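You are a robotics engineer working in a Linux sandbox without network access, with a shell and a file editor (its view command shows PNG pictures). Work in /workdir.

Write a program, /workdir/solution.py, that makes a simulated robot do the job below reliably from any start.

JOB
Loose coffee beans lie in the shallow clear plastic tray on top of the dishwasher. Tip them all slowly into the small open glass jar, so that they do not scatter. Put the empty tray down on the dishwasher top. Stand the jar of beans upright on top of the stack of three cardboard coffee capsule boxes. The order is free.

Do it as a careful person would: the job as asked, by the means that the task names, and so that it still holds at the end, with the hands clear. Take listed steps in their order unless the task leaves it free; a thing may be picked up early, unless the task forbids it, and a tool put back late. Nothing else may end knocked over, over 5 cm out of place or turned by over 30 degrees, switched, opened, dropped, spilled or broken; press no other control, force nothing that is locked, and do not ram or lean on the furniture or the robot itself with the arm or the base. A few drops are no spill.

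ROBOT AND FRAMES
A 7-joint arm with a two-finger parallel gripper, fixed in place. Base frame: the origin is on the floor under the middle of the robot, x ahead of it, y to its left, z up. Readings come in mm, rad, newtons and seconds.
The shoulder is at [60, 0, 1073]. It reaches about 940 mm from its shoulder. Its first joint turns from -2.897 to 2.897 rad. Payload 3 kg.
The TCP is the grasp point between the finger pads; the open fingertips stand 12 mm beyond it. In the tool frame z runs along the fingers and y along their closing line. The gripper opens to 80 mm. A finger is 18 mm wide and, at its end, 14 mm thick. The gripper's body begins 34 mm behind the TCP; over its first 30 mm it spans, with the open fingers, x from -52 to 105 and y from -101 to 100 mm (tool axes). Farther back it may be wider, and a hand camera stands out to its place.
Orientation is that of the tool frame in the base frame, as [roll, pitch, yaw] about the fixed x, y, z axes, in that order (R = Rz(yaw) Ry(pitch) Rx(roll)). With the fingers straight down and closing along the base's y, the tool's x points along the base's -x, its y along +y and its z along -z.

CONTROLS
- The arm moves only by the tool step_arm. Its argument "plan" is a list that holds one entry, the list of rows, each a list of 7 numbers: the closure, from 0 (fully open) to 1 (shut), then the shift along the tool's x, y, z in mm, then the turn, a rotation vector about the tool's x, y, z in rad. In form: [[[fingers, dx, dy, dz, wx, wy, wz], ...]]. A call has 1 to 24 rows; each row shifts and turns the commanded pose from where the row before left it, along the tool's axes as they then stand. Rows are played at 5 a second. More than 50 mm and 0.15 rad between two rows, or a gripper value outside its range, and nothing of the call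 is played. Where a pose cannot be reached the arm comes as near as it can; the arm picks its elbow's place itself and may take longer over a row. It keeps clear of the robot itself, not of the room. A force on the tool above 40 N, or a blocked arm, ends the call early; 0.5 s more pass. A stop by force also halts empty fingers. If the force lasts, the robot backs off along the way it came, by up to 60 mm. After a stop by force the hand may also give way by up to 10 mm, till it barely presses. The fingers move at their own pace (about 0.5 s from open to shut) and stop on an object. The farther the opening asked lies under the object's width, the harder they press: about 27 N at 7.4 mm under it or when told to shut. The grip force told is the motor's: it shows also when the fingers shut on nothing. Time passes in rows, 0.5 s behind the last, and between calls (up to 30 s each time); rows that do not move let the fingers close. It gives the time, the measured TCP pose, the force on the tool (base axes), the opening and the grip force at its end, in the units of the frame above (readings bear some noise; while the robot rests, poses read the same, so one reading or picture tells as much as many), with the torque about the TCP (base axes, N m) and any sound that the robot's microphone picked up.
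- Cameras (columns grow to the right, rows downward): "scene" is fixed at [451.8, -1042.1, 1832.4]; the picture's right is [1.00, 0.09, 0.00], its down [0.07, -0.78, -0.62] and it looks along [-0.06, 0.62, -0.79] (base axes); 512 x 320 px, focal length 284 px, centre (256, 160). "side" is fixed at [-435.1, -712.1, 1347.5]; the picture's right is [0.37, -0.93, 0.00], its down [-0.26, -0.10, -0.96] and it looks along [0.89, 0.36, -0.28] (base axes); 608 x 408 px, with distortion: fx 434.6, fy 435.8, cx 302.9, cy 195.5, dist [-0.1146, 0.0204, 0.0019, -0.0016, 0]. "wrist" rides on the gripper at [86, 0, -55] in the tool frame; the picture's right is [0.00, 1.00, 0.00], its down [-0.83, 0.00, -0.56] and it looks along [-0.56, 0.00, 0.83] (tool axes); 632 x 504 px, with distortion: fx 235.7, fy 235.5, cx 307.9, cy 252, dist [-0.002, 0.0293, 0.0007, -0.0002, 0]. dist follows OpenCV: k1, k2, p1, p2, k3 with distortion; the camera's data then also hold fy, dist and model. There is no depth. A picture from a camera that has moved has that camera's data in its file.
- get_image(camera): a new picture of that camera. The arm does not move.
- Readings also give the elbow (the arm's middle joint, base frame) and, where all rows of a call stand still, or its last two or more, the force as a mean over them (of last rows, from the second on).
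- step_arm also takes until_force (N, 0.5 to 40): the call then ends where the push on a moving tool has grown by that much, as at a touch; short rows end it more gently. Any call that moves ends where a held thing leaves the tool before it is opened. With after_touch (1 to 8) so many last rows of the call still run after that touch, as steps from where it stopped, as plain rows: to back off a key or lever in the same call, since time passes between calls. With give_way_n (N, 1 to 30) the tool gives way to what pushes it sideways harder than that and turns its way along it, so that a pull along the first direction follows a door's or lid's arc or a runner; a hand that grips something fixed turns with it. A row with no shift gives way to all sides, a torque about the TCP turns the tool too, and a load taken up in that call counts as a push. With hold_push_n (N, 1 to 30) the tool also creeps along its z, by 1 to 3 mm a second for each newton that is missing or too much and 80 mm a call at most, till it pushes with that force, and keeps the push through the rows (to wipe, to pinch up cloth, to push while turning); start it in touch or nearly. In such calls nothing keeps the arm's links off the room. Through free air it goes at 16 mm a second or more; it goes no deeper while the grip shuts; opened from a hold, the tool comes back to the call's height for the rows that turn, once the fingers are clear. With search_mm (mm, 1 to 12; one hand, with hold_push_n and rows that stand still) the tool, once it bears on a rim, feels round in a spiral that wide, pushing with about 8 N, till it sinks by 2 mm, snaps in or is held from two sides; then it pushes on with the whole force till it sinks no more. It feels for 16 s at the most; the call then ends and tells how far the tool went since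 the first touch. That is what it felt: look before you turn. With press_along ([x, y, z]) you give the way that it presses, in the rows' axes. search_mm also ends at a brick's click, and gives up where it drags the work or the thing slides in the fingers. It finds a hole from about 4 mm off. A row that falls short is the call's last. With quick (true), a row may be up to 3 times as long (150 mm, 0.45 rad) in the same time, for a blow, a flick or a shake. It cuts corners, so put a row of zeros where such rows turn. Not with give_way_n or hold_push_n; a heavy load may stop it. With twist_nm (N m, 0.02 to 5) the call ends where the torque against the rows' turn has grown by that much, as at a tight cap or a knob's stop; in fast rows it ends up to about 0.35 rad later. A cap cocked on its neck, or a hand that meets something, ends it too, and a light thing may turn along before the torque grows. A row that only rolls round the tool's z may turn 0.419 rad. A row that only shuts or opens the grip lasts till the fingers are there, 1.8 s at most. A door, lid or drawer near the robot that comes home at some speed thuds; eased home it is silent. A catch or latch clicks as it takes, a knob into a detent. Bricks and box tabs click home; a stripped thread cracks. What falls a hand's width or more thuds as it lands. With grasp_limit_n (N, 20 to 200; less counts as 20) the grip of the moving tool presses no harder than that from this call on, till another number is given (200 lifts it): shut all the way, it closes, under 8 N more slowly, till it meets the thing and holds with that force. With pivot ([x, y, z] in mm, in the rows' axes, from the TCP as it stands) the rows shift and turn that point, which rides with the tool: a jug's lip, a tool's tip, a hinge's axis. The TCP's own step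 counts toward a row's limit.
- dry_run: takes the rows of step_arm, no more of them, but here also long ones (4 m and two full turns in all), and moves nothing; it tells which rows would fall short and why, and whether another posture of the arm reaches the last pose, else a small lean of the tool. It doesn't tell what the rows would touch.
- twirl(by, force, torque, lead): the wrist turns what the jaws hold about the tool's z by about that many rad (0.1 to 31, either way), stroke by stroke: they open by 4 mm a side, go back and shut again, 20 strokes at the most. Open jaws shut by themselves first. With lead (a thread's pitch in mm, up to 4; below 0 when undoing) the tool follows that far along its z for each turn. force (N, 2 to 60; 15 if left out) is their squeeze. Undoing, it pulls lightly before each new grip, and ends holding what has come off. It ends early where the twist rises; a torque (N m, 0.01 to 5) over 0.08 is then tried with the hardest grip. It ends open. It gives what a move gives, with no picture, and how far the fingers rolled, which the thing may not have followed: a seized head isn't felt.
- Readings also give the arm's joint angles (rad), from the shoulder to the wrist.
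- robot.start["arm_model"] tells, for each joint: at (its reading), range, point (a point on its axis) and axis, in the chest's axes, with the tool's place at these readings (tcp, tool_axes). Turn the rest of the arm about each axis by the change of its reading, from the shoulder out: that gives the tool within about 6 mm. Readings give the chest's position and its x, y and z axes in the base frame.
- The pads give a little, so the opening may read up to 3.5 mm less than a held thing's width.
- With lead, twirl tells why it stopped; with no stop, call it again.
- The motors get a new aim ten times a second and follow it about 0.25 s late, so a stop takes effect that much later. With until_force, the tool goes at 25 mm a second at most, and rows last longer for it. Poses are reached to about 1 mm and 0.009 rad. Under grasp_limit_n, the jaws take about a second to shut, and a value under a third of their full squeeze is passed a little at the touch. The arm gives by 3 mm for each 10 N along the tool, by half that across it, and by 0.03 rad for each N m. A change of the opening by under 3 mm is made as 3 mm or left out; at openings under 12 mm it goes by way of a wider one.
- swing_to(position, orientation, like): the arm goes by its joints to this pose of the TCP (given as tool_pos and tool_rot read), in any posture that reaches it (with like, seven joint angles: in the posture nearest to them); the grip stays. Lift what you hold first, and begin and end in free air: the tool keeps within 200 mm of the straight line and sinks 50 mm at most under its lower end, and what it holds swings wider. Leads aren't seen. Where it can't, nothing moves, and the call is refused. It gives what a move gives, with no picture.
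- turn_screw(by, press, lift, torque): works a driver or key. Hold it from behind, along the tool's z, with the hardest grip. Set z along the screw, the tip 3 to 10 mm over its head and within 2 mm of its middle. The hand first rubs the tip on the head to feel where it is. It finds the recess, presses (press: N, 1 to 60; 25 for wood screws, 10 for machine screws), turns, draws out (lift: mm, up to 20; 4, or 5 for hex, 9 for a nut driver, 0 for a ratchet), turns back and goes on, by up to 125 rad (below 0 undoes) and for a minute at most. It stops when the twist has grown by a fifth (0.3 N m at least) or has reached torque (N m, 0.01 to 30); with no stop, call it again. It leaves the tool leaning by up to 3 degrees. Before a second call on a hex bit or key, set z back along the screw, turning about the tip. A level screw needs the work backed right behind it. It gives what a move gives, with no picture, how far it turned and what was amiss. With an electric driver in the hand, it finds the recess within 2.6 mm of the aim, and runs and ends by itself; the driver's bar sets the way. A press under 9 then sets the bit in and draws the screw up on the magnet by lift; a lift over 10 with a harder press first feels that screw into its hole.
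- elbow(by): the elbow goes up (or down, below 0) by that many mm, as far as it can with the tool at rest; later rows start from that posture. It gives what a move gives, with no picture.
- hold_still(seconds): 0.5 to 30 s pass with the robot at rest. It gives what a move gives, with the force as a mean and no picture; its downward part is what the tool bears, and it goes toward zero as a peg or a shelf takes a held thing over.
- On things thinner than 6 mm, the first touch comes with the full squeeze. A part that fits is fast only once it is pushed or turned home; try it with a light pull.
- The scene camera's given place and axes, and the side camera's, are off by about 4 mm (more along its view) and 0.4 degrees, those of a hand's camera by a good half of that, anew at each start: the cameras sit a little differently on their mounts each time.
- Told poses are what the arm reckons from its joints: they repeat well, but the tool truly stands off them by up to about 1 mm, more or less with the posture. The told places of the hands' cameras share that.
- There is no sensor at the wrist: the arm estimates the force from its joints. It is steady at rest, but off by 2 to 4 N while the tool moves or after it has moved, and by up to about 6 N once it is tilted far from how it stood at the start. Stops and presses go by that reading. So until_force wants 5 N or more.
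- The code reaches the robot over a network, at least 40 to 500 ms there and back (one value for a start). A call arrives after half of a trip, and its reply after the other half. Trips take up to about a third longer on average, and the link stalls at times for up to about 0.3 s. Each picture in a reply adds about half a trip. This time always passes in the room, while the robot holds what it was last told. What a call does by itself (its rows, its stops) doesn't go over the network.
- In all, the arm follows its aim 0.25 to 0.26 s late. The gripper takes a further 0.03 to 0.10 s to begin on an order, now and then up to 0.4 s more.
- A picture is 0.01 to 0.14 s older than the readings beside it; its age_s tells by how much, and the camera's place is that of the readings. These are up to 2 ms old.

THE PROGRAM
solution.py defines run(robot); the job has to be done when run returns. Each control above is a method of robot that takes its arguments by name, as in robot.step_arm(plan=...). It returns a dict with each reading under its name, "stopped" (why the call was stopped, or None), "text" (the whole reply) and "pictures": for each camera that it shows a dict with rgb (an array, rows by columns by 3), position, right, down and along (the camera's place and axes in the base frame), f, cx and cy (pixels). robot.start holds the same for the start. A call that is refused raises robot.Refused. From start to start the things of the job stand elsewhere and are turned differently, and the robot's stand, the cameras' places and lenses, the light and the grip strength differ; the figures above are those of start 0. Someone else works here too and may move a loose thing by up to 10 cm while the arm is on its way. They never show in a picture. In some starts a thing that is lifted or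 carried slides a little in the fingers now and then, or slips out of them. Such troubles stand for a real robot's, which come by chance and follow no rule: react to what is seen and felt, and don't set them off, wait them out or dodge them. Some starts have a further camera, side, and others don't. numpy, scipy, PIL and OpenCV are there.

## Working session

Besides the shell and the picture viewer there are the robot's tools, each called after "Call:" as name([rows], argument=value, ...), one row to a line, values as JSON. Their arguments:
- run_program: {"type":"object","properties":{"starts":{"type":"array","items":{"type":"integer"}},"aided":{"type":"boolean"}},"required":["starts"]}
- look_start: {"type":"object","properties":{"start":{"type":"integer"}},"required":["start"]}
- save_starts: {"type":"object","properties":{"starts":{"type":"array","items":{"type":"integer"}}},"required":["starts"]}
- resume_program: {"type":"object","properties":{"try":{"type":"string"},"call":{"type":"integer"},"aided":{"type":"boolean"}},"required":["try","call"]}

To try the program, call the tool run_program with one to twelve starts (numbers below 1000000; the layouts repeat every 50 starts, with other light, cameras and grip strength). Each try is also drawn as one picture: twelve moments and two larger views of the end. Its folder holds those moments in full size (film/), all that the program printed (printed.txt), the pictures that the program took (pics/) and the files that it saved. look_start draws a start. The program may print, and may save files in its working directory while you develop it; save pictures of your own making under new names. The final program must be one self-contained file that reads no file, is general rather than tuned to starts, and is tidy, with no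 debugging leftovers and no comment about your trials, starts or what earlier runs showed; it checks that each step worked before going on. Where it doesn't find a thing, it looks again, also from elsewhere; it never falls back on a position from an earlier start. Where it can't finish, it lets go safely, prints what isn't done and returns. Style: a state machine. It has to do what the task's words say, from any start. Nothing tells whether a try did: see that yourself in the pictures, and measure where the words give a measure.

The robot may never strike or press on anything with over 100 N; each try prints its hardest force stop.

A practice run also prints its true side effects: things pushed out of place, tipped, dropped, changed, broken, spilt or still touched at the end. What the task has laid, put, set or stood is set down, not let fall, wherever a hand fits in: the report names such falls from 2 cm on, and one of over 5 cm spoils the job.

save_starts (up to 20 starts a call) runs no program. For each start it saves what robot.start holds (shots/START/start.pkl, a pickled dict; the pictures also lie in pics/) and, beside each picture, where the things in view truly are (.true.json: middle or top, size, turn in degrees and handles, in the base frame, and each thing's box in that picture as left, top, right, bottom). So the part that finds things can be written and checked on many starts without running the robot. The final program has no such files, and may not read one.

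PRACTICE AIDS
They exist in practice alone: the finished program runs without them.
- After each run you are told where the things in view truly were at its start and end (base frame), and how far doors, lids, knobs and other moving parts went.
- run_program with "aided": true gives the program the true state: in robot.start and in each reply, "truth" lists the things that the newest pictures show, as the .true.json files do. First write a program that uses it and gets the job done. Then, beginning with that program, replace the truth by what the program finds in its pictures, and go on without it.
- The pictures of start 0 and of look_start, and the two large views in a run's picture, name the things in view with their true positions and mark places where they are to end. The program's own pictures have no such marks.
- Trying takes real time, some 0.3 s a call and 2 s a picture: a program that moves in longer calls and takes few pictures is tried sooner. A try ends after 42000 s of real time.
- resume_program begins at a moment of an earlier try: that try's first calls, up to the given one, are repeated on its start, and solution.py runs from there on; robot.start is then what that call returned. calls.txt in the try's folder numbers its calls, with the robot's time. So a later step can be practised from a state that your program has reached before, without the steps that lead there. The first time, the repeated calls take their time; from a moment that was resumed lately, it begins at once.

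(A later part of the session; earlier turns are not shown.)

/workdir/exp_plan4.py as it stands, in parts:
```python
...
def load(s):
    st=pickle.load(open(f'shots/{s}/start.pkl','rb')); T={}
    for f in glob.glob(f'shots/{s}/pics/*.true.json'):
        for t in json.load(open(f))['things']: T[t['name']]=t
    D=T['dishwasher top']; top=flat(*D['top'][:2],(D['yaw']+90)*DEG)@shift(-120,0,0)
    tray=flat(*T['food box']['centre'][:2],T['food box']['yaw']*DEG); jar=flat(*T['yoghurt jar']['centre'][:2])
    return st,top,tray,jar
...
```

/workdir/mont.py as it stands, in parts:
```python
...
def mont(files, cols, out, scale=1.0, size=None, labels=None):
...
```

```bash
cd /workdir && cat src/c_arm.py src/d_plan.py dev_aided.py
```

```text
# ---------------------------------------------------------------- moving and looking

class Stuck(Exception):
    """A step could not be carried out."""


class Arm:
    """Moves the tool through poses given in the base frame and keeps the latest readings."""

    def __init__(self, robot):
        self.robot = robot
        self.closure = 0.0
        self.take(robot.start)

    def take(self, reply):
        self.reply = reply
        self.pose = shift(reply["tool_pos"])
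        self.pose[:3, :3] = Rotation.from_euler("xyz", reply["tool_rot"]).as_matrix()
        self.joints = np.array(reply["joint angles"])
        self.gap = reply["finger_gap"]
        return reply

    def rows(self, poses):
        rows, last = [], self.pose
        for pose in poses:
            step = inverse(last) @ pose
            rows.append([float(v) for v in (self.closure, *step[:3, 3], *rotvec(step))])
            last = pose
        return rows

    def play(self, poses, **options):
        """Go through the poses, one a row. True if the tool got to the last one."""
        poses = list(poses)
        while poses:
            part = between(self.pose, poses.pop(0), 48, 0.145)
            room = 24 - len(part)
            part, poses = part + poses[:room], poses[room:]
            self.take(self.robot.step_arm(plan=[self.rows(part)], **options))
            distance, angle = apart(self.pose, part[-1])
            if self.reply["stopped"] or distance > 6 or angle > 0.05:
                return False
        return True

    def line(self, goal, step=35.0, swing=0.12, **options):
        return self.play(between(self.pose, goal, step, swing), **options)

    def open_to(self, gap, **options):
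        self.closure = float(np.clip(1 - gap / 80, 0, 1))
        self.take(self.robot.step_arm(plan=[self.rows([self.pose] * 3)], **options))

    def look(self, camera="wrist"):
        return self.robot.get_image(camera=camera)["pictures"][camera]


# ---------------------------------------------------------------- planning

AMPLE = 1.4             # a margin beyond this is no better
LOW, HIGH = 22.0, 88.0  # carrying heights: just off the top, and over the jar
HOVER = 65.0            # the hand looks from this far over a grip
FULL_TILT = 124 * DEG
JAR_PITCH = 33 * DEG


def pinch(side, pitch):
    """The tool's pose in the tray's frame: on a long wall, with the camera over the pouring (+x) end."""
    return shift(-25, side * 40.0, TRAY_H - 12) @ hand(0, pitch, -side * TRAY_TAPER)


def clasp(pitch=JAR_PITCH):
    """The tool's pose in the jar's frame."""
    return shift(0, 0, 47) @ hand(0, pitch) @ shift(0, 0, -3)


def lip(side):
    """The outer tip of the pouring corner, across from the pinched wall, in the tray's frame."""
    a, b, r = TRAY_RIM
    return np.array([a - r + r * np.sqrt(0.5), -side * (b - r + r * np.sqrt(0.5)), TRAY_H])


def tipped(jar, way, side, tilt):
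    """The tray's pose when tipped by tilt toward the heading way, its lip drawing up to the jar's mouth."""
    near = np.clip((tilt / DEG - 10) / 60, 0, 1)
    height = np.interp(tilt / DEG, (0, 45, 75), (LOW + TRAY_H, JAR_H + 16, JAR_H + 3))
    return (flat(*jar[:2, 3], way, jar[2, 3]) @ shift(-62 + 54 * near, 0, height)
            @ turn("y", tilt) @ turn("z", side * 45 * DEG) @ shift(-lip(side)))


def glide(start, end, spin, z, via=None, count=10):
    """Upright poses at height z from over start to over end, turning by spin, bent through via."""
    a, b = start[:2, 3], end[:2, 3]
    pull = (a + b) / 2 if via is None else 2 * via[:2, 3] - (a + b) / 2
    return [flat(*((1 - t) ** 2 * a + 2 * t * (1 - t) * pull + t * t * b), heading(start) + spin * t, z)
            for t in np.linspace(0, 1, count)]


def spins(start, end):
    """The turns about the vertical that lead from start to end."""
    short = wrap(heading(end) - heading(start))
    return [s for s in (short, short - np.sign(short) * 2 * np.pi) if abs(s) < 4.6]


def smooth(poses, step, swing):
    return [p for a, b in zip(poses, poses[1:]) for p in between(a, b, step, swing)]


def tray_ways(room, start, end, jar):
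    """Ways to carry the tray level from start to end: (poses, margin, cost), the clear ones only."""
    vias = [None] + [room.spot(u, v) for u in (60, 150) for v in (-60, 60)] + [room.spot(190, 150)]
    ways, costs = [], []
    for spin in spins(start, end):
        for via in vias:
            for height in (LOW, HIGH):
                way = glide(start, end, spin, TOP_Z + height, via, 12)
                length = np.linalg.norm(np.diff([p[:2, 3] for p in way], axis=0), axis=1).sum()
                ways.append([start] + way + [end])
                costs.append(0.3 * (height == HIGH) + 0.04 * abs(spin) + length / 3000)
    ways = np.array(ways)
    margin = room.load_ease(ways[:, 2:-2], TRAY_BALLS, [jar_block(jar), stack_block(room.stack)])
    depth = apply(inverse(room.top), ways[:, :, :3, 3])[..., 0].min(axis=1)
    costs = np.array(costs) + np.clip(50 - depth, 0, 60) / 100
    return [(w, m, c) for w, m, c in zip(ways, margin, costs) if m > 0.4]


def tilts(jar, way, side, first=0.0):
    return [tipped(jar, way, side, t) for t in np.linspace(first, FULL_TILT, 7)]


def pour_plans(room, jar, tray, grips, q=None):
    """Ranked plans to bring the tray to the jar and tip it.

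    grips lists (turn of the tray's frame, side, tool in that frame). With q, the posture of the arm,
    the tray is taken to be in or under the hand already.
    """
    ways = heading(room.top) + np.arange(-180, 180, 10) * DEG
    block = [jar_block(jar)]
    plans, paths = [], []
    for flip, side, grip in grips:
        start = tray @ turn("z", flip)
        reach = [shift(0, 0, HOVER) @ start @ grip, start @ grip]
        if q is None and room.ease([reach], things=block)[0][0] < 0.2:
            continue
        pours = np.array([tilts(jar, way, side) for way in ways])
        margin = np.minimum(room.ease(pours @ grip, things=block)[0],
                            room.load_ease(pours, TRAY_BALLS, [stack_block(room.stack)]))
        for k in np.argsort(-margin)[:7]:
            if margin[k] < 0.2:
                break
            for carry, clear, cost in tray_ways(room, start, pours[k, 0], jar):
                path = np.concatenate([carry, pours[k, 1:]]) @ grip
                paths.append(path if q is not None else np.concatenate([reach[:1], path]))
                plans.append(dict(tray=start, side=side, grip=grip, way=ways[k], carry=carry, path=paths[-1],
                                  margin=min(clear, margin[k] + 0.3), cost=cost))
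    if not plans:
        return []
    margins, postures = room.ease(paths, q, block)
    for plan, margin, posture in zip(plans, margins, postures):
        plan["margin"] = min(plan["margin"], margin)
        plan["worth"] = min(plan["margin"], AMPLE) - plan["cost"]
        plan["posture"] = posture[0]
    return sorted((p for p in plans if p["margin"] > 0.2), key=lambda p: -p["worth"])


def all_pinches():
    return [(flip, side, pinch(side, pitch * DEG)) for flip in (0, np.pi) for side in (1, -1) for pitch in (30, 18)]


def jar_plans(room, jar, goal, things, pitches, held=None, q=None):
    """Ranked plans to take the jar and stand it at goal, on the dishwasher or on the stack.

    With held (the tool in the jar's frame) and q, the jar is in the hand already.
    """
    on_stack = goal[2, 3] > TOP_Z + 100
    heights = (goal[2, 3] + 28,) if on_stack else (TOP_Z + LOW, TOP_Z + HIGH)
    vias = [None] if on_stack else [None, room.spot(60, 0), room.spot(160, 0), room.spot(160, 120)]
    firsts = [heading(jar)] if held is not None else np.arange(0, 360, 15) * DEG
    grips = [held] if held is not None else [clasp(pitch) for pitch in pitches]
    balls = HAND_BALLS if held is not None else np.r_[HAND_BALLS, OPEN_FINGER_BALLS]
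    plans, paths = [], []
    for grip in grips:
        starts = np.array([flat(*jar[:2, 3], yaw, jar[2, 3]) for yaw in firsts])
        reach = np.stack([shift(0, 0, HOVER) @ starts @ grip, starts @ grip], axis=1)
        first = room.ease(reach, q, things, balls)[0] if held is None else np.array([AMPLE])
        ends = np.array([flat(*goal[:2, 3], yaw, goal[2, 3]) for yaw in np.arange(0, 360, 15) * DEG])
        last = room.ease(np.stack([shift(0, 0, 28) @ ends @ grip, ends @ grip], axis=1), None, things, balls)[0]
        for i in np.argsort(-first)[:8]:
            for j in np.argsort(-last)[:6]:
                if min(first[i], last[j]) < 0.2:
                    continue
                for spin in spins(starts[i], ends[j]):
                    for z in heights:
                        for via in vias:
                            rise = [starts[i], shift(0, 0, (z - jar[2, 3]) / 2) @ starts[i]]
                            carry = np.array(rise + glide(starts[i], ends[j], spin, z, via) + [ends[j]])
                            paths.append(np.concatenate([reach[i, :0 if held is not None else 1], carry @ grip]))
                            cost = 0.12 * abs(spin) + 0.3 * (z > heights[0]) + 0.1 * (via is not None)
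                            plans.append(dict(jar=starts[i], grip=grip, carry=carry, path=paths[-1],
                                              margin=min(first[i], last[j]), cost=cost))
    if not plans:
        return []
    margins, postures = room.ease(paths, q, things)
    clear = room.load_ease([p["carry"][2:-1] for p in plans], JAR_BALLS, [*things, stack_block(room.stack)])
    for plan, margin, free, posture in zip(plans, margins, clear, postures):
        plan["margin"] = min(plan["margin"], margin, free)
        plan["worth"] = min(plan["margin"], AMPLE) - plan["cost"]
        plan["posture"] = posture[0]
    return sorted((p for p in plans if p["margin"] > 0.2), key=lambda p: -p["worth"])


def pouring_spots(room, tray):
    """Places on the dishwasher top where the jar may stand for the pouring."""
    spots = np.array([room.spot(u, v) for u in (75, 110, 150) for v in (215, 170, 120, 60)])
    return spots[block_gap(carried(spots, JAR_BALLS), [tray_block(tray)]) > 45]

import pickle
class Spy:
    def __init__(s,robot):
        s.r=robot; s.start=robot.start; s.Refused=robot.Refused; s.T={}; s.log=[]; s.tag='start'; s.n=0; s.note(robot.start,'start'); s.reply=robot.start
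        for c,p in robot.start['pictures'].items(): s.keep(c,p)
    def keep(s,c,p):
        q=dict(p); q['rgb']=cv2.imencode('.png',p['rgb'])[1]
        s.log.append(dict(name=s.tag,cam=c,pic=q,truth=dict(s.T),reply={k:s.reply.get(k) for k in ('tool_pos','tool_rot','finger_gap','joint angles','time_s')},call=s.n))
    def note(s,r,what):
        for t in r.get('truth') or []:
            if 'size' not in t: continue
            o=s.T.get(t['name'])
            if o and 'centre' in t and s.tag.split()[0] not in s.held.get(t['name'],()) and np.linalg.norm(np.subtract(o['centre'],t['centre']))>4:
                print('!! moved',t['name'],o['centre'],t['centre'],o['yaw'],t['yaw'],'call',s.n,what,s.tag,'tcp',s.reply.get('tool_pos'),r.get('tool_pos'),r.get('time_s'))
            s.T[t['name']]=t
    held={'food box':('lifttray','carrytray','stage','pour','back','puttray'),'yoghurt jar':('liftjar','carryjar','setjar')}
    def __getattr__(s,k):
        def f(**kw):
            r=getattr(s.r,k)(**kw); s.n+=1; s.note(r,k)
            if 'tool_pos' in r: s.reply=r
            if r.get('stopped'): print('   stop:',s.tag,s.n,r['stopped'])
            for c,p in r.get('pictures',{}).items(): s.keep(c,p)
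            return r
        return f
def gaze_at(point,dist,yaw,pitch=34*DEG):
    R=hand(yaw,pitch); return shift(np.asarray(point)-dist*R[:3,:3]@GAZE)@R@shift(-EYE)
def travel(arm,room,goal,like,things):
    balls=np.r_[HAND_BALLS,OPEN_FINGER_BALLS]; kin=room.kin; best=None
    for z in (0,1030,1110,1200,1280):
        a=shift(0,0,max(0,z-arm.pose[2,3]))@arm.pose; b=shift(0,0,max(0,z-goal[2,3]))@goal
        q,miss,_=kin.solve(np.array([a,b]),np.array([arm.joints,like]),20)
        n=int(np.abs(q[1]-q[0]).max()/0.12)+2
        mid=kin.forward(np.linspace(q[0],q[1],n))[0]
        path=smooth([arm.pose,*mid,goal],40,0.13)
        m=room.ease([path],arm.joints,things,balls)[0][0]
        if best is None or m>best[0]+0.1: best=(m,path,z)
        if m>0.8: break
    ok=arm.play(best[1])
    if not ok or best[0]<0.3: print('   travel',ok,'%.2f'%best[0],best[2],arm.reply['text'][-200:] if not ok else '')
    return ok
def view(arm,room,point,dist,things):
    poses=np.array([gaze_at(point,dist,y*DEG) for y in range(0,360,15)])
    m,q=room.ease(poses[:,None],None,things,np.r_[HAND_BALLS,OPEN_FINGER_BALLS])
    k=np.argmax(np.minimum(m,AMPLE)-0.1*np.abs(q[:,0]-arm.joints).sum(1))
    travel(arm,room,poses[k],q[k,0],things); return arm.look()
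def run(robot):
    spy=Spy(robot)
    try: job(spy)
    finally: pickle.dump(spy.log,open('log.pkl','wb'))
def job(spy):
    arm=Arm(spy); kin=Kinematics(spy.start); T=spy.T
    D=T['dishwasher top']; room=Room(kin,flat(*D['top'][:2],(D['yaw']+90)*DEG)@shift(-120,0,0))
    TR=lambda: flat(*T['food box']['centre'][:2],T['food box']['yaw']*DEG)
    JA=lambda: flat(*T['yoghurt jar']['centre'][:2])
    def tag(t): spy.tag=t
    tag('survey'); view(arm,room,room.spot(170,0)[:3,3],520,[]); arm.look('scene'); arm.look('side')
    tag('survey2'); view(arm,room,room.spot(110,60)[:3,3],380,[])
    tag('stack'); view(arm,room,(room.stack@shift(-110,0,0))[:3,3],260,[])
    def move_jar(goal,pitches):
        things=[tray_block(TR())]
        for attempt in range(4):
            jar=JA(); p=jar_plans(room,jar,goal,things,pitches)[0]
            tag('hoverjar'); arm.closure=0; travel(arm,room,p['path'][0],p['posture'],things+[jar_block(jar)]); arm.look()
            if apart(JA(),jar)[0]>3: continue
            tag('downjar'); arm.line(p['path'][1],step=15,until_force=12); arm.look()
            if apart(JA(),jar)[0]>3: arm.line(p['path'][0]); continue
            tag('shutjar'); arm.open_to(0); g0=arm.gap; arm.look()
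            tag('liftjar'); arm.line(shift(0,0,LOW)@arm.pose,step=8); arm.look()
            def rel(): return apply(inverse(arm.pose),T['yoghurt jar']['centre']).round(),T['yoghurt jar']['tilt'],arm.gap
            print('jar',g0,arm.reply['grip_force'],rel(),'m%.2f'%p['margin'])
            if arm.gap<40: print('!! jar lost at lift',T['yoghurt jar']); arm.open_to(80); arm.line(shift(0,0,HOVER)@arm.pose); arm.look(); continue
            tag('carryjar'); poses=smooth([arm.pose,*p['path'][3 if p['path'][2][2,3]<arm.pose[2,3] else 2:-1]],22,0.08)
            for i in range(0,len(poses),10):
                ok=arm.play(poses[i:i+10]); arm.look(); print('   ',ok,rel(),arm.pose[:3,3].round())
                if arm.gap<40: break
            if arm.gap<40: print('!! jar lost',T['yoghurt jar']); arm.open_to(80); arm.line(shift(0,0,HOVER)@arm.pose); arm.look(); continue
            tag('setjar'); arm.line(shift(0,0,-4)@p['path'][-1],step=4,until_force=6); print('set',arm.reply['contact_force'],(arm.pose[:3,3]-p['path'][-1][:3,3]).round(1)); arm.look()
            arm.open_to(80); tag('leavejar'); arm.line(shift(0,0,HOVER)@arm.pose@shift(0,0,-10),step=15); arm.look()
            return
    for attempt in range(5):
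        tray,jar=TR(),JA()
        P=pour_plans(room,jar,tray,all_pinches())
        if not P or P[0]['margin']<0.75:
            R=[(pour_plans(room,sp,tray,all_pinches()),sp) for sp in pouring_spots(room,tray)]
            R=[r for r in R if r[0]]; best,sp=max(R,key=lambda r:r[0][0]['worth'])
            if not P or best[0]['worth']>P[0]['worth']+0.2:
                move_jar(sp,(0,JAR_PITCH)); continue
        p=P[0]; side=p['side']; G=p['grip']; print('plan',side,round(wrap(p['way']-heading(room.top))/DEG),'%.2f'%p['margin'],p['carry'][3][2,3])
        tag('hovertray'); arm.closure=1-40/80; travel(arm,room,p['path'][0],p['posture'],[tray_block(tray),jar_block(jar)]); arm.look()
        if apart(TR(),tray)[0]>3 or apart(JA(),jar)[0]>3: continue
        d=spy.dry_run(plan=[arm.rows(p['path'][1:])]); 
        if 'would fall short' in d: print('DRY',d['text'])
        tag('downtray'); arm.line(p['path'][1],step=15,until_force=12); arm.look()
        if apart(TR(),tray)[0]>3: arm.line(p['path'][0]); continue
        tag('shuttray'); arm.open_to(0); arm.look()
        def rel(): return apply(G@inverse(arm.pose),T['food box']['centre']).round(),T['food box']['tilt'],arm.gap
        tag('lifttray'); arm.line(shift(0,0,LOW)@arm.pose,step=8); arm.look(); print('tray',rel(),arm.reply['grip_force'])
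        tag('carrytray'); poses=smooth([arm.pose,*p['path'][2:15]],18,0.07)
        for i in range(0,len(poses),10):
            if arm.gap<3: break
            ok=arm.play(poses[i:i+10]); arm.look(); print('   ',ok,rel(),arm.pose[:3,3].round())
        if arm.gap<3 or np.linalg.norm(rel()[0]-[0,0,30])>25:
            print('!! tray lost',T['food box']); arm.open_to(40); arm.line(shift(0,0,HOVER)@arm.pose); arm.look(); continue
        tag('stage'); arm.look('scene'); jar=JA(); last=0
        for th in (25,50,70,84,96,104,110,116,124):
            G=shift(-(np.array([0,0,30.5])-rel()[0])*-1*0)@G
            off=rel()[0]-[0,0,30.5]
            tag('pour %d'%th); rate=3 if th<=70 else 1.5 if th<=84 else 0.7
            ok=arm.play([tipped(jar,p['way'],side,x*DEG)@shift(-off)@G for x in np.linspace(last,th,int(np.ceil((th-last)/rate))+1)[1:]]); last=th
            arm.look()
            if not ok or th in (70,124) or np.abs(off).max()>3: print('   pour',th,ok,rel(),arm.joints,'model',room.ease([[arm.pose]],arm.joints)[0].round(2))
            jar=JA()
        tag('back'); arm.play([tipped(jar,p['way'],side,x*DEG)@G for x in np.arange(120,-1,-5)]); arm.look()
        here=arm.pose@inverse(G); here=flat(*here[:2,3],heading(here),here[2,3]); C=[]
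        for u,v in ((110,-100),(110,-20),(120,-170),(140,200)):
            for y in range(0,360,30):
                e=room.spot(u,v,y*DEG)
                if block_gap(carried(e[None],TRAY_BALLS),[jar_block(jar)])[0]<70 or room.ease([[e@G,shift(0,0,HOVER)@e@G]],None,[jar_block(jar)])[0][0]<0.5: continue
                C+=tray_ways(room,here,e,jar)
        m,_=room.ease([c[0]@G for c in C],arm.joints,[jar_block(jar)])
        k=np.argmax([min(a,c[1],AMPLE)-c[2] for a,c in zip(m,C)]); W=C[k][0]@G
        tag('puttray'); poses=smooth([arm.pose,*W[1:-1]],25,0.09)
        for i in range(0,len(poses),24): ok=arm.play(poses[i:i+24]); arm.look(); print('   put',ok,rel(),'%.2f'%m[k])
        arm.line(shift(0,0,-4)@W[-1],step=4,until_force=6); print('set',arm.reply['contact_force'],(arm.pose[:3,3]-W[-1][:3,3]).round(1))
        arm.open_to(40); tag('leavetray'); arm.line(shift(0,0,HOVER)@arm.pose,step=15); arm.look()
        break
    move_jar(room.stack@shift(-10,0,0),(JAR_PITCH,))
    tag('end'); view(arm,room,room.spot(110,60)[:3,3],400,[])
```

```bash
cd /workdir && cat dev.py vis0.py mont.py exp2.py; ls runs; ls v | head -50
```

```text
import pickle, cv2, numpy as np, glob
from mont import mont
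def loadlog(run):
    L=pickle.load(open(f'runs/{run}/log.pkl','rb'))
    for l in L: l['pic']['rgb']=cv2.imdecode(l['pic']['rgb'],1)
    return L
B=lambda l: l['pic']['rgb'][...,::-1].copy()
import numpy as np, cv2
def project(pic,P):
    d=np.asarray(P,float)-pic['position']
    z=d@pic['along']; zz=np.maximum(z,1e-3)
    x=d@pic['right']/zz; y=d@pic['down']/zz
    k=pic.get('dist')
    if k is not None:
        r2=np.minimum(x*x+y*y,6); g=1+k[0]*r2+k[1]*r2*r2+k[4]*r2**3
        x,y=x*g+2*k[2]*x*y+k[3]*(r2+2*x*x), y*g+k[2]*(r2+2*y*y)+2*k[3]*x*y
    return np.stack([pic['cx']+pic['f']*x,pic['cy']+pic.get('fy',pic['f'])*y],-1)-0.5*0
def rect(pic,c,yaw,z,hx,hy,res):
    xs=np.arange(-hx,hx+1e-6,res); ys=np.arange(hy,-hy-1e-6,-res)
    X,Y=np.meshgrid(xs,ys); co,si=np.cos(yaw),np.sin(yaw)
    P=np.stack([c[0]+co*X-si*Y,c[1]+si*X+co*Y,0*X+z],-1)
    uv=project(pic,P).astype(np.float32)
    return cv2.remap(pic['rgb'][...,::-1].copy(),uv[...,0],uv[...,1],cv2.INTER_CUBIC)
def stretch(im,lo=5,hi=99.5):
    a,b=np.percentile(im,[lo,hi]); return np.clip((im.astype(float)-a)/(b-a)*255,0,255).astype(np.uint8)
def ticks(im,hx,hy,res,step=10):
    im=im.copy()
    for x in range(-int(hx)//step*step,int(hx)+1,step):
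        for y in range(-int(hy)//step*step,int(hy)+1,step):
            cv2.circle(im,(int(round((x+hx)/res)),int(round((hy-y)/res))),1,(0,0,255) if x and y else (255,0,0),-1)
    return im
import sys, cv2, numpy as np
def mont(files, cols, out, scale=1.0, size=None, labels=None):
    ims=[]
    for i,f in enumerate(files):
        im=cv2.imread(f) if isinstance(f,str) else f.copy()
        if size: im=cv2.resize(im,size,interpolation=cv2.INTER_AREA if size[0]<im.shape[1] else cv2.INTER_CUBIC)
        elif scale!=1: im=cv2.resize(im,None,fx=scale,fy=scale,interpolation=cv2.INTER_AREA if scale<1 else cv2.INTER_CUBIC)
        lab=labels[i] if labels else (f[-28:] if isinstance(f,str) else '')
        cv2.putText(im,str(lab),(3,14),0,0.45,(0,255,255),1)
        ims.append(im)
    h=max(i.shape[0] for i in ims); w=max(i.shape[1] for i in ims)
    rows=(len(ims)+cols-1)//cols
    M=np.zeros((rows*h,cols*w,3),np.uint8)
    for i,im in enumerate(ims):
        M[i//cols*h:i//cols*h+im.shape[0], i%cols*w:i%cols*w+im.shape[1]]=im
    cv2.imwrite(out,M)
if __name__=='__main__':
    mont(sys.argv[4:],int(sys.argv[2]),sys.argv[1],float(sys.argv[3]))
def run(robot):
    spy=Spy(robot); spy.held={'yoghurt jar':('lift',)}
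    try: job(spy)
    finally: pickle.dump(spy.log,open('log.pkl','wb'))
def job(spy):
    arm=Arm(spy); kin=Kinematics(spy.start); T=spy.T
    D=T['dishwasher top']; room=Room(kin,flat(*D['top'][:2],(D['yaw']+90)*DEG)@shift(-120,0,0))
    TR=lambda: flat(*T['food box']['centre'][:2],T['food box']['yaw']*DEG)
    JA=lambda: flat(*T['yoghurt jar']['centre'][:2])
    spy.tag='survey'; view(arm,room,room.spot(170,0)[:3,3],520,[]); arm.look('scene'); arm.look('side')
    spy.tag='survey2'; view(arm,room,room.spot(110,60)[:3,3],380,[])
    G=shift(0,0,HH)@hand(0,PP*DEG)@shift(0,0,-OO)
    for attempt in range(3):
        jar=JA(); things=[tray_block(TR())]
        c=np.array([[shift(0,0,z)@jar@turn('z',y*DEG)@G for z in (65,0,160)] for y in range(0,360,15)])
        m,q=room.ease(c,None,things,np.r_[HAND_BALLS,OPEN_FINGER_BALLS]); k=np.argmax(m)
        spy.tag='hoverjar'; arm.closure=0; travel(arm,room,c[k,0],q[k,0],things+[jar_block(jar)]); arm.look()
        if apart(JA(),jar)[0]>3: continue
        spy.tag='downjar'; arm.line(c[k,1],step=15,until_force=12); arm.look()
        spy.tag='lift'; arm.open_to(0); g=arm.gap
        arm.line(c[k,2],step=12); arm.line(arm.pose); arm.look(); t=T['yoghurt jar']
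        if arm.gap<40:
            print('LOST at',round(arm.pose[2,3]-c[k,1][2,3]),'tilt',t['tilt'],'moved',(np.array(t['centre'])-jar[:3,3]).round())
            if t['tilt']>20: return
            continue
        print('held',g,arm.gap,apply(G@inverse(arm.pose),t['centre']).round(),t['tilt'])
        arm.line(shift(0,0,40)@c[k,1],step=15); arm.line(shift(0,0,-3)@c[k,1],step=5,until_force=6); arm.open_to(80); arm.line(c[k,0],step=15); return
004_start0
005_start29
006_start29
007_start0
007_start13
007_start2
008_start0
009_start0
010_start0
010_start13
010_start17
010_start2
010_start25
010_start3
010_start32
010_start40
a.png
b.png
c.png
```

View /workdir/start0/pics/000_scene.png

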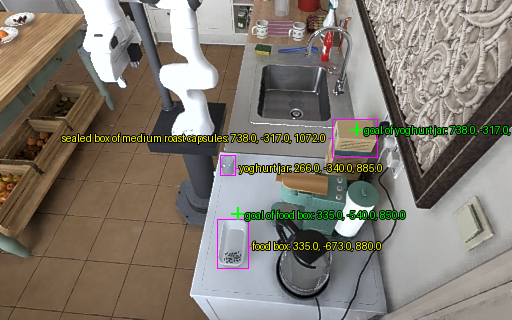

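View /workdir/start0/pics/000_wrist.png

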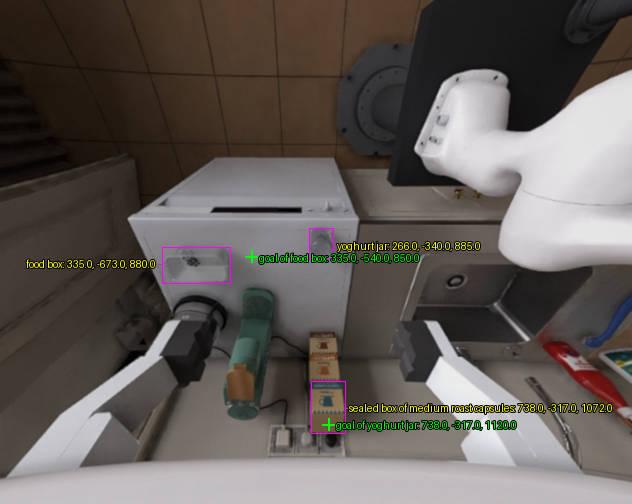

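```bash
cd /workdir && python3 -c "
import pickle,cv2,numpy as np
from mont import mont
ims=[];lab=[]
for s in range(0,50,2):
    st=pickle.load(open(f'shots/{s}/start.pkl','rb'))
    ims.append(st['pictures']['wrist']['rgb'][...,::-1].copy());lab.append(s)
mont(ims,5,'v/a.png',0.55,labels=lab)
ims=[];lab=[]
for s in list(range(0,48,2))+[45]:
    st=pickle.load(open(f'shots/{s}/start.pkl','rb'))
    ims.append(st['pictures']['scene']['rgb'][...,::-1].copy());lab.append(s)
mont(ims,5,'v/b.png',0.7,labels=lab)
"
```

```text
(no output)
```

View /workdir/v/a.png

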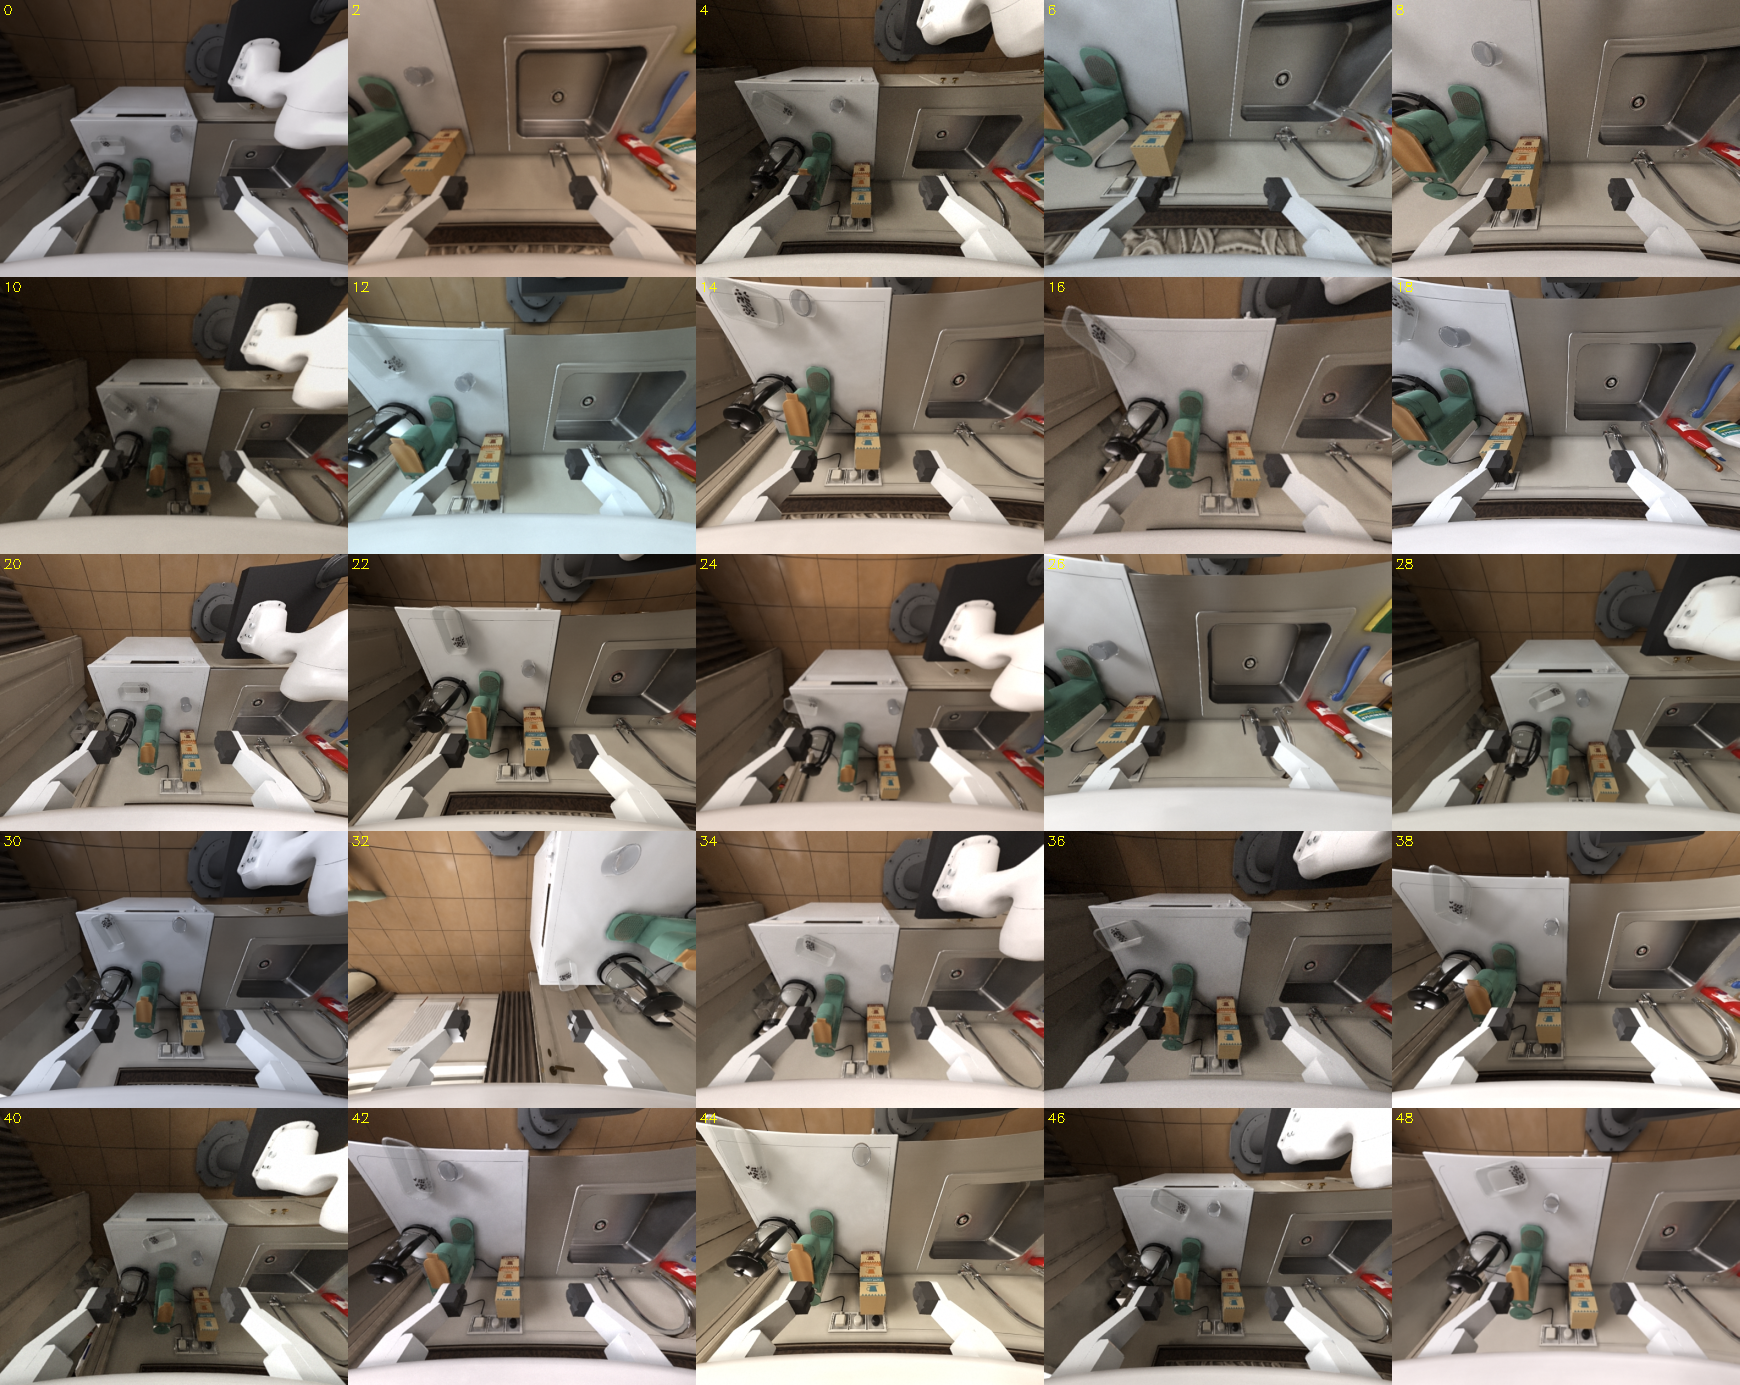

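View /workdir/v/b.png

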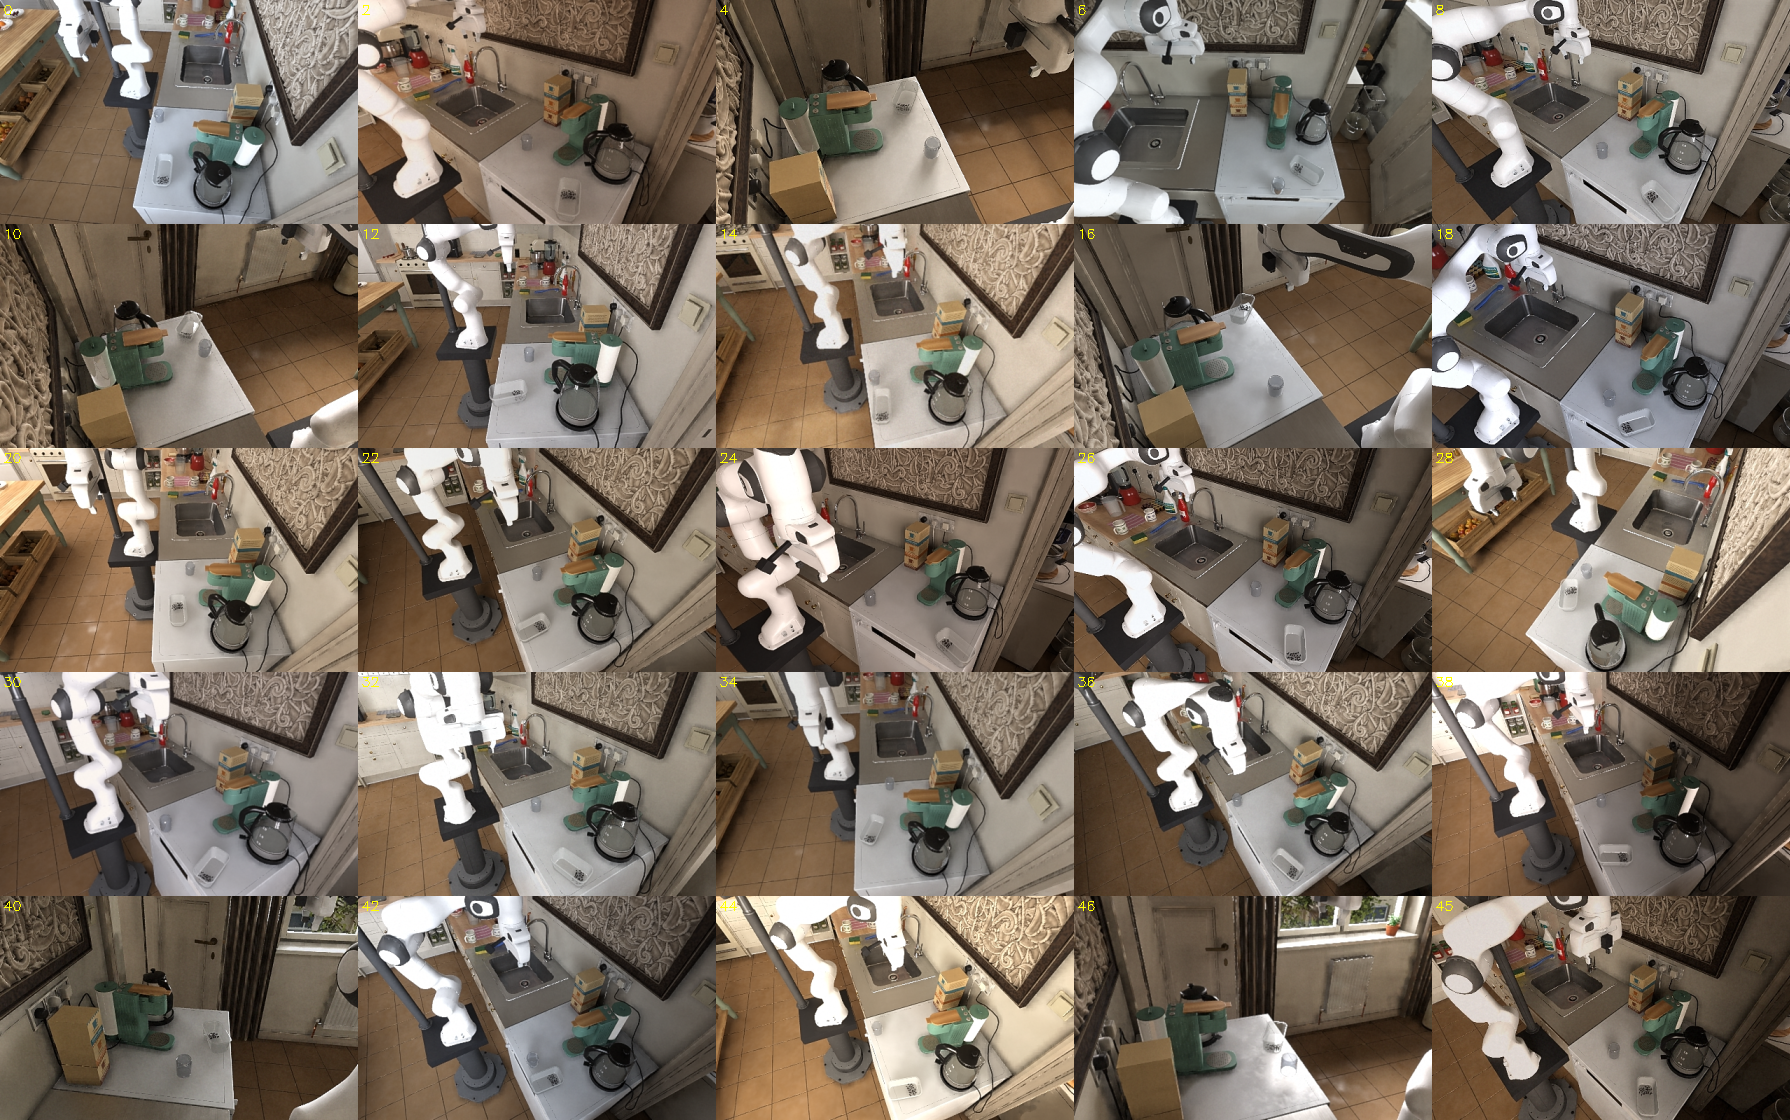

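```bash
cd /workdir && ls runs/009_start0 runs/008_start0 runs/007_start0; cat runs/009_start0/printed.txt; cat runs/008_start0/printed.txt; cat runs/007_start0/printed.txt; cat runs/007_start2/printed.txt;  cat runs/007_start13/printed.txt; sed -n 50,80p runs/007_start0/calls.txt | cut -c1-200
```

```text
runs/007_start0:
calls.txt
film
film.png
log.pkl
pics
printed.txt
solution.py

runs/008_start0:
calls.txt
film
film.png
pics
printed.txt
solution.py

runs/009_start0:
calls.txt
film
film.png
pics
printed.txt
solution.py
57.4 [ 265.4 -339.   891.1] 0.5269999999999999
123.4 911 57.4 27.4 [265.0, -340.0, 905.0] 0 -112.0 None
124.6 930 57.4 26.3 [265.0, -339.0, 925.0] 0 -112.0 None
125.8 951 57.4 27.2 [265.0, -339.0, 945.0] 0 -112.0 None
127.2 971 9.1 0.0 [270.0, -338.0, 885.0] 0 -119.0 stopped in row 2: the held thing left the tool; the commanded pose is now the measured one
128.4 991 0.0 21.1 [270.0, -338.0, 885.0] 0 -119.0 None
129.6 1012 0.0 20.7 [270.0, -338.0, 885.0] 0 -119.0 None
130.8 1031 0.0 20.8 [270.0, -338.0, 885.0] 0 -119.0 None
57.4 [ 264.3 -340.1  921.3]
125.8 931 57.4 27.4 [-7. -0. 13.] 0 -112.0 None
126.9 941 57.4 26.6 [-6.  0. 13.] 0 -112.0 None
128.0 951 57.4 26.7 [-6.  0. 13.] 0 -112.0 None
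129.0 962 57.4 0.1 [-39.   9.  55.] 21 -116.0 None
129.8 964 0.0 20.4 [-89.  59.  43.] 91 -5.0 stopped in row 1: the held thing left the tool; the commanded pose is now the measured one
130.8 974 0.0 19.7 [-97.  58.  50.] 91 -3.0 None
131.8 984 0.0 20.1 [-102.   59.   59.] 91 -3.0 None
132.8 993 0.0 20.3 [-108.   59.   66.] 91 -3.0 None
133.8 1004 0.0 20.9 [-113.   59.   75.] 91 -3.0 None
134.9 1014 0.0 20.5 [-119.   59.   84.] 91 -3.0 None
135.9 1024 0.0 19.8 [-123.   59.   92.] 91 -3.0 None
136.9 1034 0.0 20.4 [-129.   59.  101.] 91 -3.0 None
137.9 1044 0.0 20.0 [-135.   59.  109.] 91 -3.0 None
139.0 1054 0.0 20.3 [-141.   59.  118.] 91 -3.0 None
140.0 1064 0.0 20.4 [-146.   59.  126.] 91 -3.0 None
141.2 1074 0.0 19.6 [-151.   59.  134.] 91 -3.0 None
plan -1 -150 1.16 938.0
tray (array([ 0.,  1., 31.]), 0, 7.6) 27.2
    True (array([ 1.,  1., 30.]), 1, 7.6) [ 262. -638.  986.]
    True (array([ 1.,  1., 30.]), 0, 7.6) [ 269. -558.  987.]
    True (array([ 0.,  0., 30.]), 0, 7.6) [ 332. -430.  987.]
    True (array([ 0.,  0., 30.]), 0, 7.6) [ 417. -287.  987.]
    True (array([ 1.,  0., 30.]), 0, 7.6) [ 434. -260.  921.]
   pour 70 True (array([ 0.,  1., 31.]), 70, 7.6) [-0.922 -0.168 -0.295  2.44   0.829  1.351 -1.417] model [2.4]
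   pour 124 True (array([ 0.,  1., 30.]), 124, 7.6) [-1.22   0.469 -0.442  2.131  1.141  2.337 -1.957] model [3.]
   put True (array([-0.,  1., 30.]), 0, 7.6) 1.31
   put True (array([ 0.,  0., 30.]), 0, 7.6) 1.31
   stop: puttray 54 stopped in row 24: the force on the tool changed by as much as was asked; the commanded pose now lies on the row's line, as far along as the tool got
set [1.1, -1.2, 0.8] [0.1 0.8 0. ]
jar 57.4 27.4 (array([-6., -0., 13.]), 0, 57.4) m1.25
   stop: carryjar 68 stopped in row 5: the held thing left the tool; the commanded pose is now the measured one
    False (array([-125.,   27.,   78.]), 91, 0.0) [ 265. -340. 1012.]
!! jar lost {'name': 'yoghurt jar', 'centre': [224.0, -395.0, 879.0], 'size': [60.0, 60.0, 70.0], 'yaw': -32.0, 'tilt': 91, 'foot_top_z': [841.0, 918.0]}
jar 55.9 27.3 (array([-11.,  -0.,  18.]), 91, 55.9) m1.25
    True (array([-11.,   0.,  19.]), 91, 55.9) [ 221. -395. 1132.]
    True (array([-10.,  -1.,  18.]), 91, 55.9) [ 353. -375. 1195.]
    True (array([-10.,  -0.,  18.]), 91, 55.9) [ 540. -347. 1195.]
    True (array([-10.,  -0.,  19.]), 91, 55.9) [ 726. -318. 1195.]
   stop: setjar 89 stopped in row 9: the force on the tool changed by as much as was asked; the commanded pose now lies on the row's line, as far along as the tool got
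set [0.2, 0.2, 3.5] [0.1 0.3 1.6]
jar 58.9 0.0 (array([-5.,  1., 37.]), 0, 59.4) m1.40
    True (array([-5., -0., 37.]), 0, 56.0) [ 366. -370.  922.]
   stop: setjar 20 stopped in row 2: the force on the tool changed by as much as was asked; the commanded pose now lies on the row's line, as far along as the tool got
set [-0.9, 1.6, -0.3] [ 0.7  0.1 22. ]
plan 1 40 0.87 872.0
tray (array([-5., -4.,  9.]), 0, 9.3) 0.2
    True (array([-5., -4., 10.]), 1, 6.4) [ 243. -595.  921.]
    True (array([-6., -4., 11.]), 1, 6.4) [ 234. -527.  921.]
    True (array([-6., -3., 11.]), 1, 6.4) [ 233. -506.  921.]
   pour 25 True (array([-6., -4., 11.]), 24, 6.4) [-0.539  0.07  -0.611  2.196 -0.143  0.99   0.602] model [3.]
   pour 50 True (array([-6., -5., 11.]), 49, 6.4) [-0.407 -0.017 -0.496  2.215 -0.627  1.164  1.119] model [1.45]
   pour 70 True (array([-6., -3., 11.]), 69, 6.4) [-0.293  0.068 -0.387  2.162 -0.831  1.415  1.395] model [1.04]
   pour 84 True (array([-6., -4., 11.]), 83, 6.4) [-0.222  0.185 -0.346  2.103 -0.923  1.595  1.524] model [1.61]
   pour 96 True (array([-6., -5., 11.]), 94, 6.4) [-0.161  0.29  -0.325  2.051 -0.984  1.744  1.599] model [1.85]
   pour 104 True (array([-5., -5., 12.]), 102, 6.4) [-0.077  0.393 -0.37   2.002 -0.998  1.84   1.634] model [1.47]
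   pour 110 True (array([-5., -5., 13.]), 108, 6.4) [-0.052  0.459 -0.368  1.974 -1.025  1.902  1.655] model [1.33]
   pour 116 True (array([-5., -4., 11.]), 114, 6.4) [-0.03   0.536 -0.372  1.936 -1.04   1.967  1.674] model [1.18]
   pour 124 True (array([-5., -5., 12.]), 122, 6.4) [-2.000e-03  6.490e-01 -3.770e-01  1.880e+00 -1.058e+00  2.054e+00
  1.693e+00] model [1.07]
   stop: back 59 stopped in row 21: the held thing left the tool; the commanded pose is now the measured one
   put True (array([-978.,   86., -837.]), 3, 0.0) 2.59
set [-0.1, -0.3, 2.4] [ 0.2  0.  -3.3]
jar 58.3 25.9 (array([-7.,  1., 13.]), 0, 58.3) m1.25
   stop: carryjar 75 stopped in row 5: the held thing left the tool; the commanded pose is now the measured one
    False (array([-68.,  81., 109.]), 91, 0.0) [ 365. -376. 1007.]
!! jar lost {'name': 'yoghurt jar', 'centre': [408.0, -445.0, 879.0], 'size': [60.0, 60.0, 70.0], 'yaw': -150.0, 'tilt': 91, 'foot_top_z': [837.0, 922.0]}
!! moved yoghurt jar [409.0, -445.0, 879.0] [410.0, -441.0, 879.0] -150.0 -168.0 call 86 step_arm shutjar tcp [409.4, -442.7, 899.4] [409.1, -442.6, 900.8] 155.6
jar 55.7 25.6 (array([-13.,  -0.,  17.]), 91, 55.7) m0.79
    True (array([-13.,   0.,  17.]), 91, 55.7) [ 410. -443. 1132.]
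    True (array([-13.,   1.,  17.]), 91, 55.4) [ 533. -393. 1194.]
    True (array([-12.,  -1.,  18.]), 91, 55.4) [ 708. -323. 1194.]
    True (array([-14.,   0.,  19.]), 91, 53.9) [ 727. -316. 1194.]
   stop: setjar 98 stopped in row 8: the force on the tool changed by as much as was asked; the commanded pose now lies on the row's line, as far along as the tool got
set [-2.0, -0.1, 0.9] [0.3 0.3 1.2]
plan -1 -170 1.09 938.0
tray (array([ 1., -0., 30.]), 1, 7.0) 35.0
    True (array([ 2., -0., 29.]), 1, 7.0) [ 168. -460.  986.]
    True (array([ 1., -1., 29.]), 3, 7.0) [ 191. -415.  987.]
    True (array([ 1., -2., 28.]), 4, 7.0) [ 246. -361.  987.]
    True (array([ 1., -1., 28.]), 3, 7.0) [ 323. -300.  987.]
    True (array([ 1., -1., 28.]), 4, 7.0) [ 396. -244.  953.]
    True (array([ 1., -0., 28.]), 3, 7.0) [ 397. -244.  921.]
   pour 70 True (array([ 0., -1., 29.]), 72, 7.0) [-1.26  -0.476 -0.016  2.709  0.796  1.295 -1.194] model [1.32]
   pour 124 True (array([ 1., -1., 29.]), 126, 7.0) [-1.344  0.091 -0.522  2.548  0.948  2.056 -2.044] model [1.94]
   put True (array([ 2., -2., 29.]), 3, 7.0) 1.63
   put True (array([ 1., -1., 29.]), 3, 7.0) 1.63
   stop: puttray 57 stopped in row 24: the force on the tool changed by as much as was asked; the commanded pose now lies on the row's line, as far along as the tool got
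set [0.8, 1.0, 0.7] [-0.7 -0.2 -0.6]
jar 58.3 34.9 (array([-8., -1., 13.]), 0, 58.3) m1.25
   stop: carryjar 70 stopped in row 4: the held thing left the tool; the commanded pose is now the measured one
    False (array([-574., -180.,  769.]), 60, 0.0) [ 210. -263. 1002.]
!! jar lost {'name': 'yoghurt jar', 'centre': [22.0, -286.0, 45.0], 'size': [60.0, 60.0, 70.0], 'yaw': 23.0, 'tilt': 60, 'foot_top_z': [-9.0, 99.0]}
jar 0.0 24.5 (array([-485.,    7.,  749.]), 91, 0.0) m1.25
!! jar lost at lift {'name': 'yoghurt jar', 'centre': [-56.0, -376.0, 29.0], 'size': [60.0, 60.0, 70.0], 'yaw': -147.0, 'tilt': 91, 'foot_top_z': [-2.0, 60.0]}
jar 0.0 17.6 (array([-486.,   -1.,  748.]), 91, 0.0) m1.25
!! jar lost at lift {'name': 'yoghurt jar', 'centre': [-56.0, -376.0, 29.0], 'size': [60.0, 60.0, 70.0], 'yaw': -147.0, 'tilt': 91, 'foot_top_z': [-2.0, 60.0]}
jar 0.0 25.8 (array([-480.,    4.,  753.]), 91, 0.0) m1.25
!! jar lost at lift {'name': 'yoghurt jar', 'centre': [-56.0, -376.0, 29.0], 'size': [60.0, 60.0, 70.0], 'yaw': -147.0, 'tilt': 91, 'foot_top_z': [-2.0, 60.0]}
50 88.3 s step_arm
51 88.6 s get_image
52 89.8 s step_arm
53 90.1 s get_image
54 96.3 s step_arm
55 97.9 s step_arm
56 99.8 s step_arm
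57 100.1 s get_image
58 106.7 s step_arm
59 112.3 s step_arm
60 116.5 s step_arm
61 116.8 s get_image
62 120.4 s step_arm
63 120.7 s get_image
64 122.5 s step_arm
65 122.8 s get_image
66 124.4 s step_arm
67 124.7 s get_image
68 126.5 s step_arm
69 126.8 s get_image
70 128.8 s step_arm
71 130.0 s step_arm
72 130.3 s get_image
73 133.1 s step_arm
74 133.4 s get_image
75 137.1 s step_arm
76 137.3 s get_image
77 139.1 s step_arm
78 139.4 s get_image
79 141.2 s step_arm
80 141.5 s get_image
```

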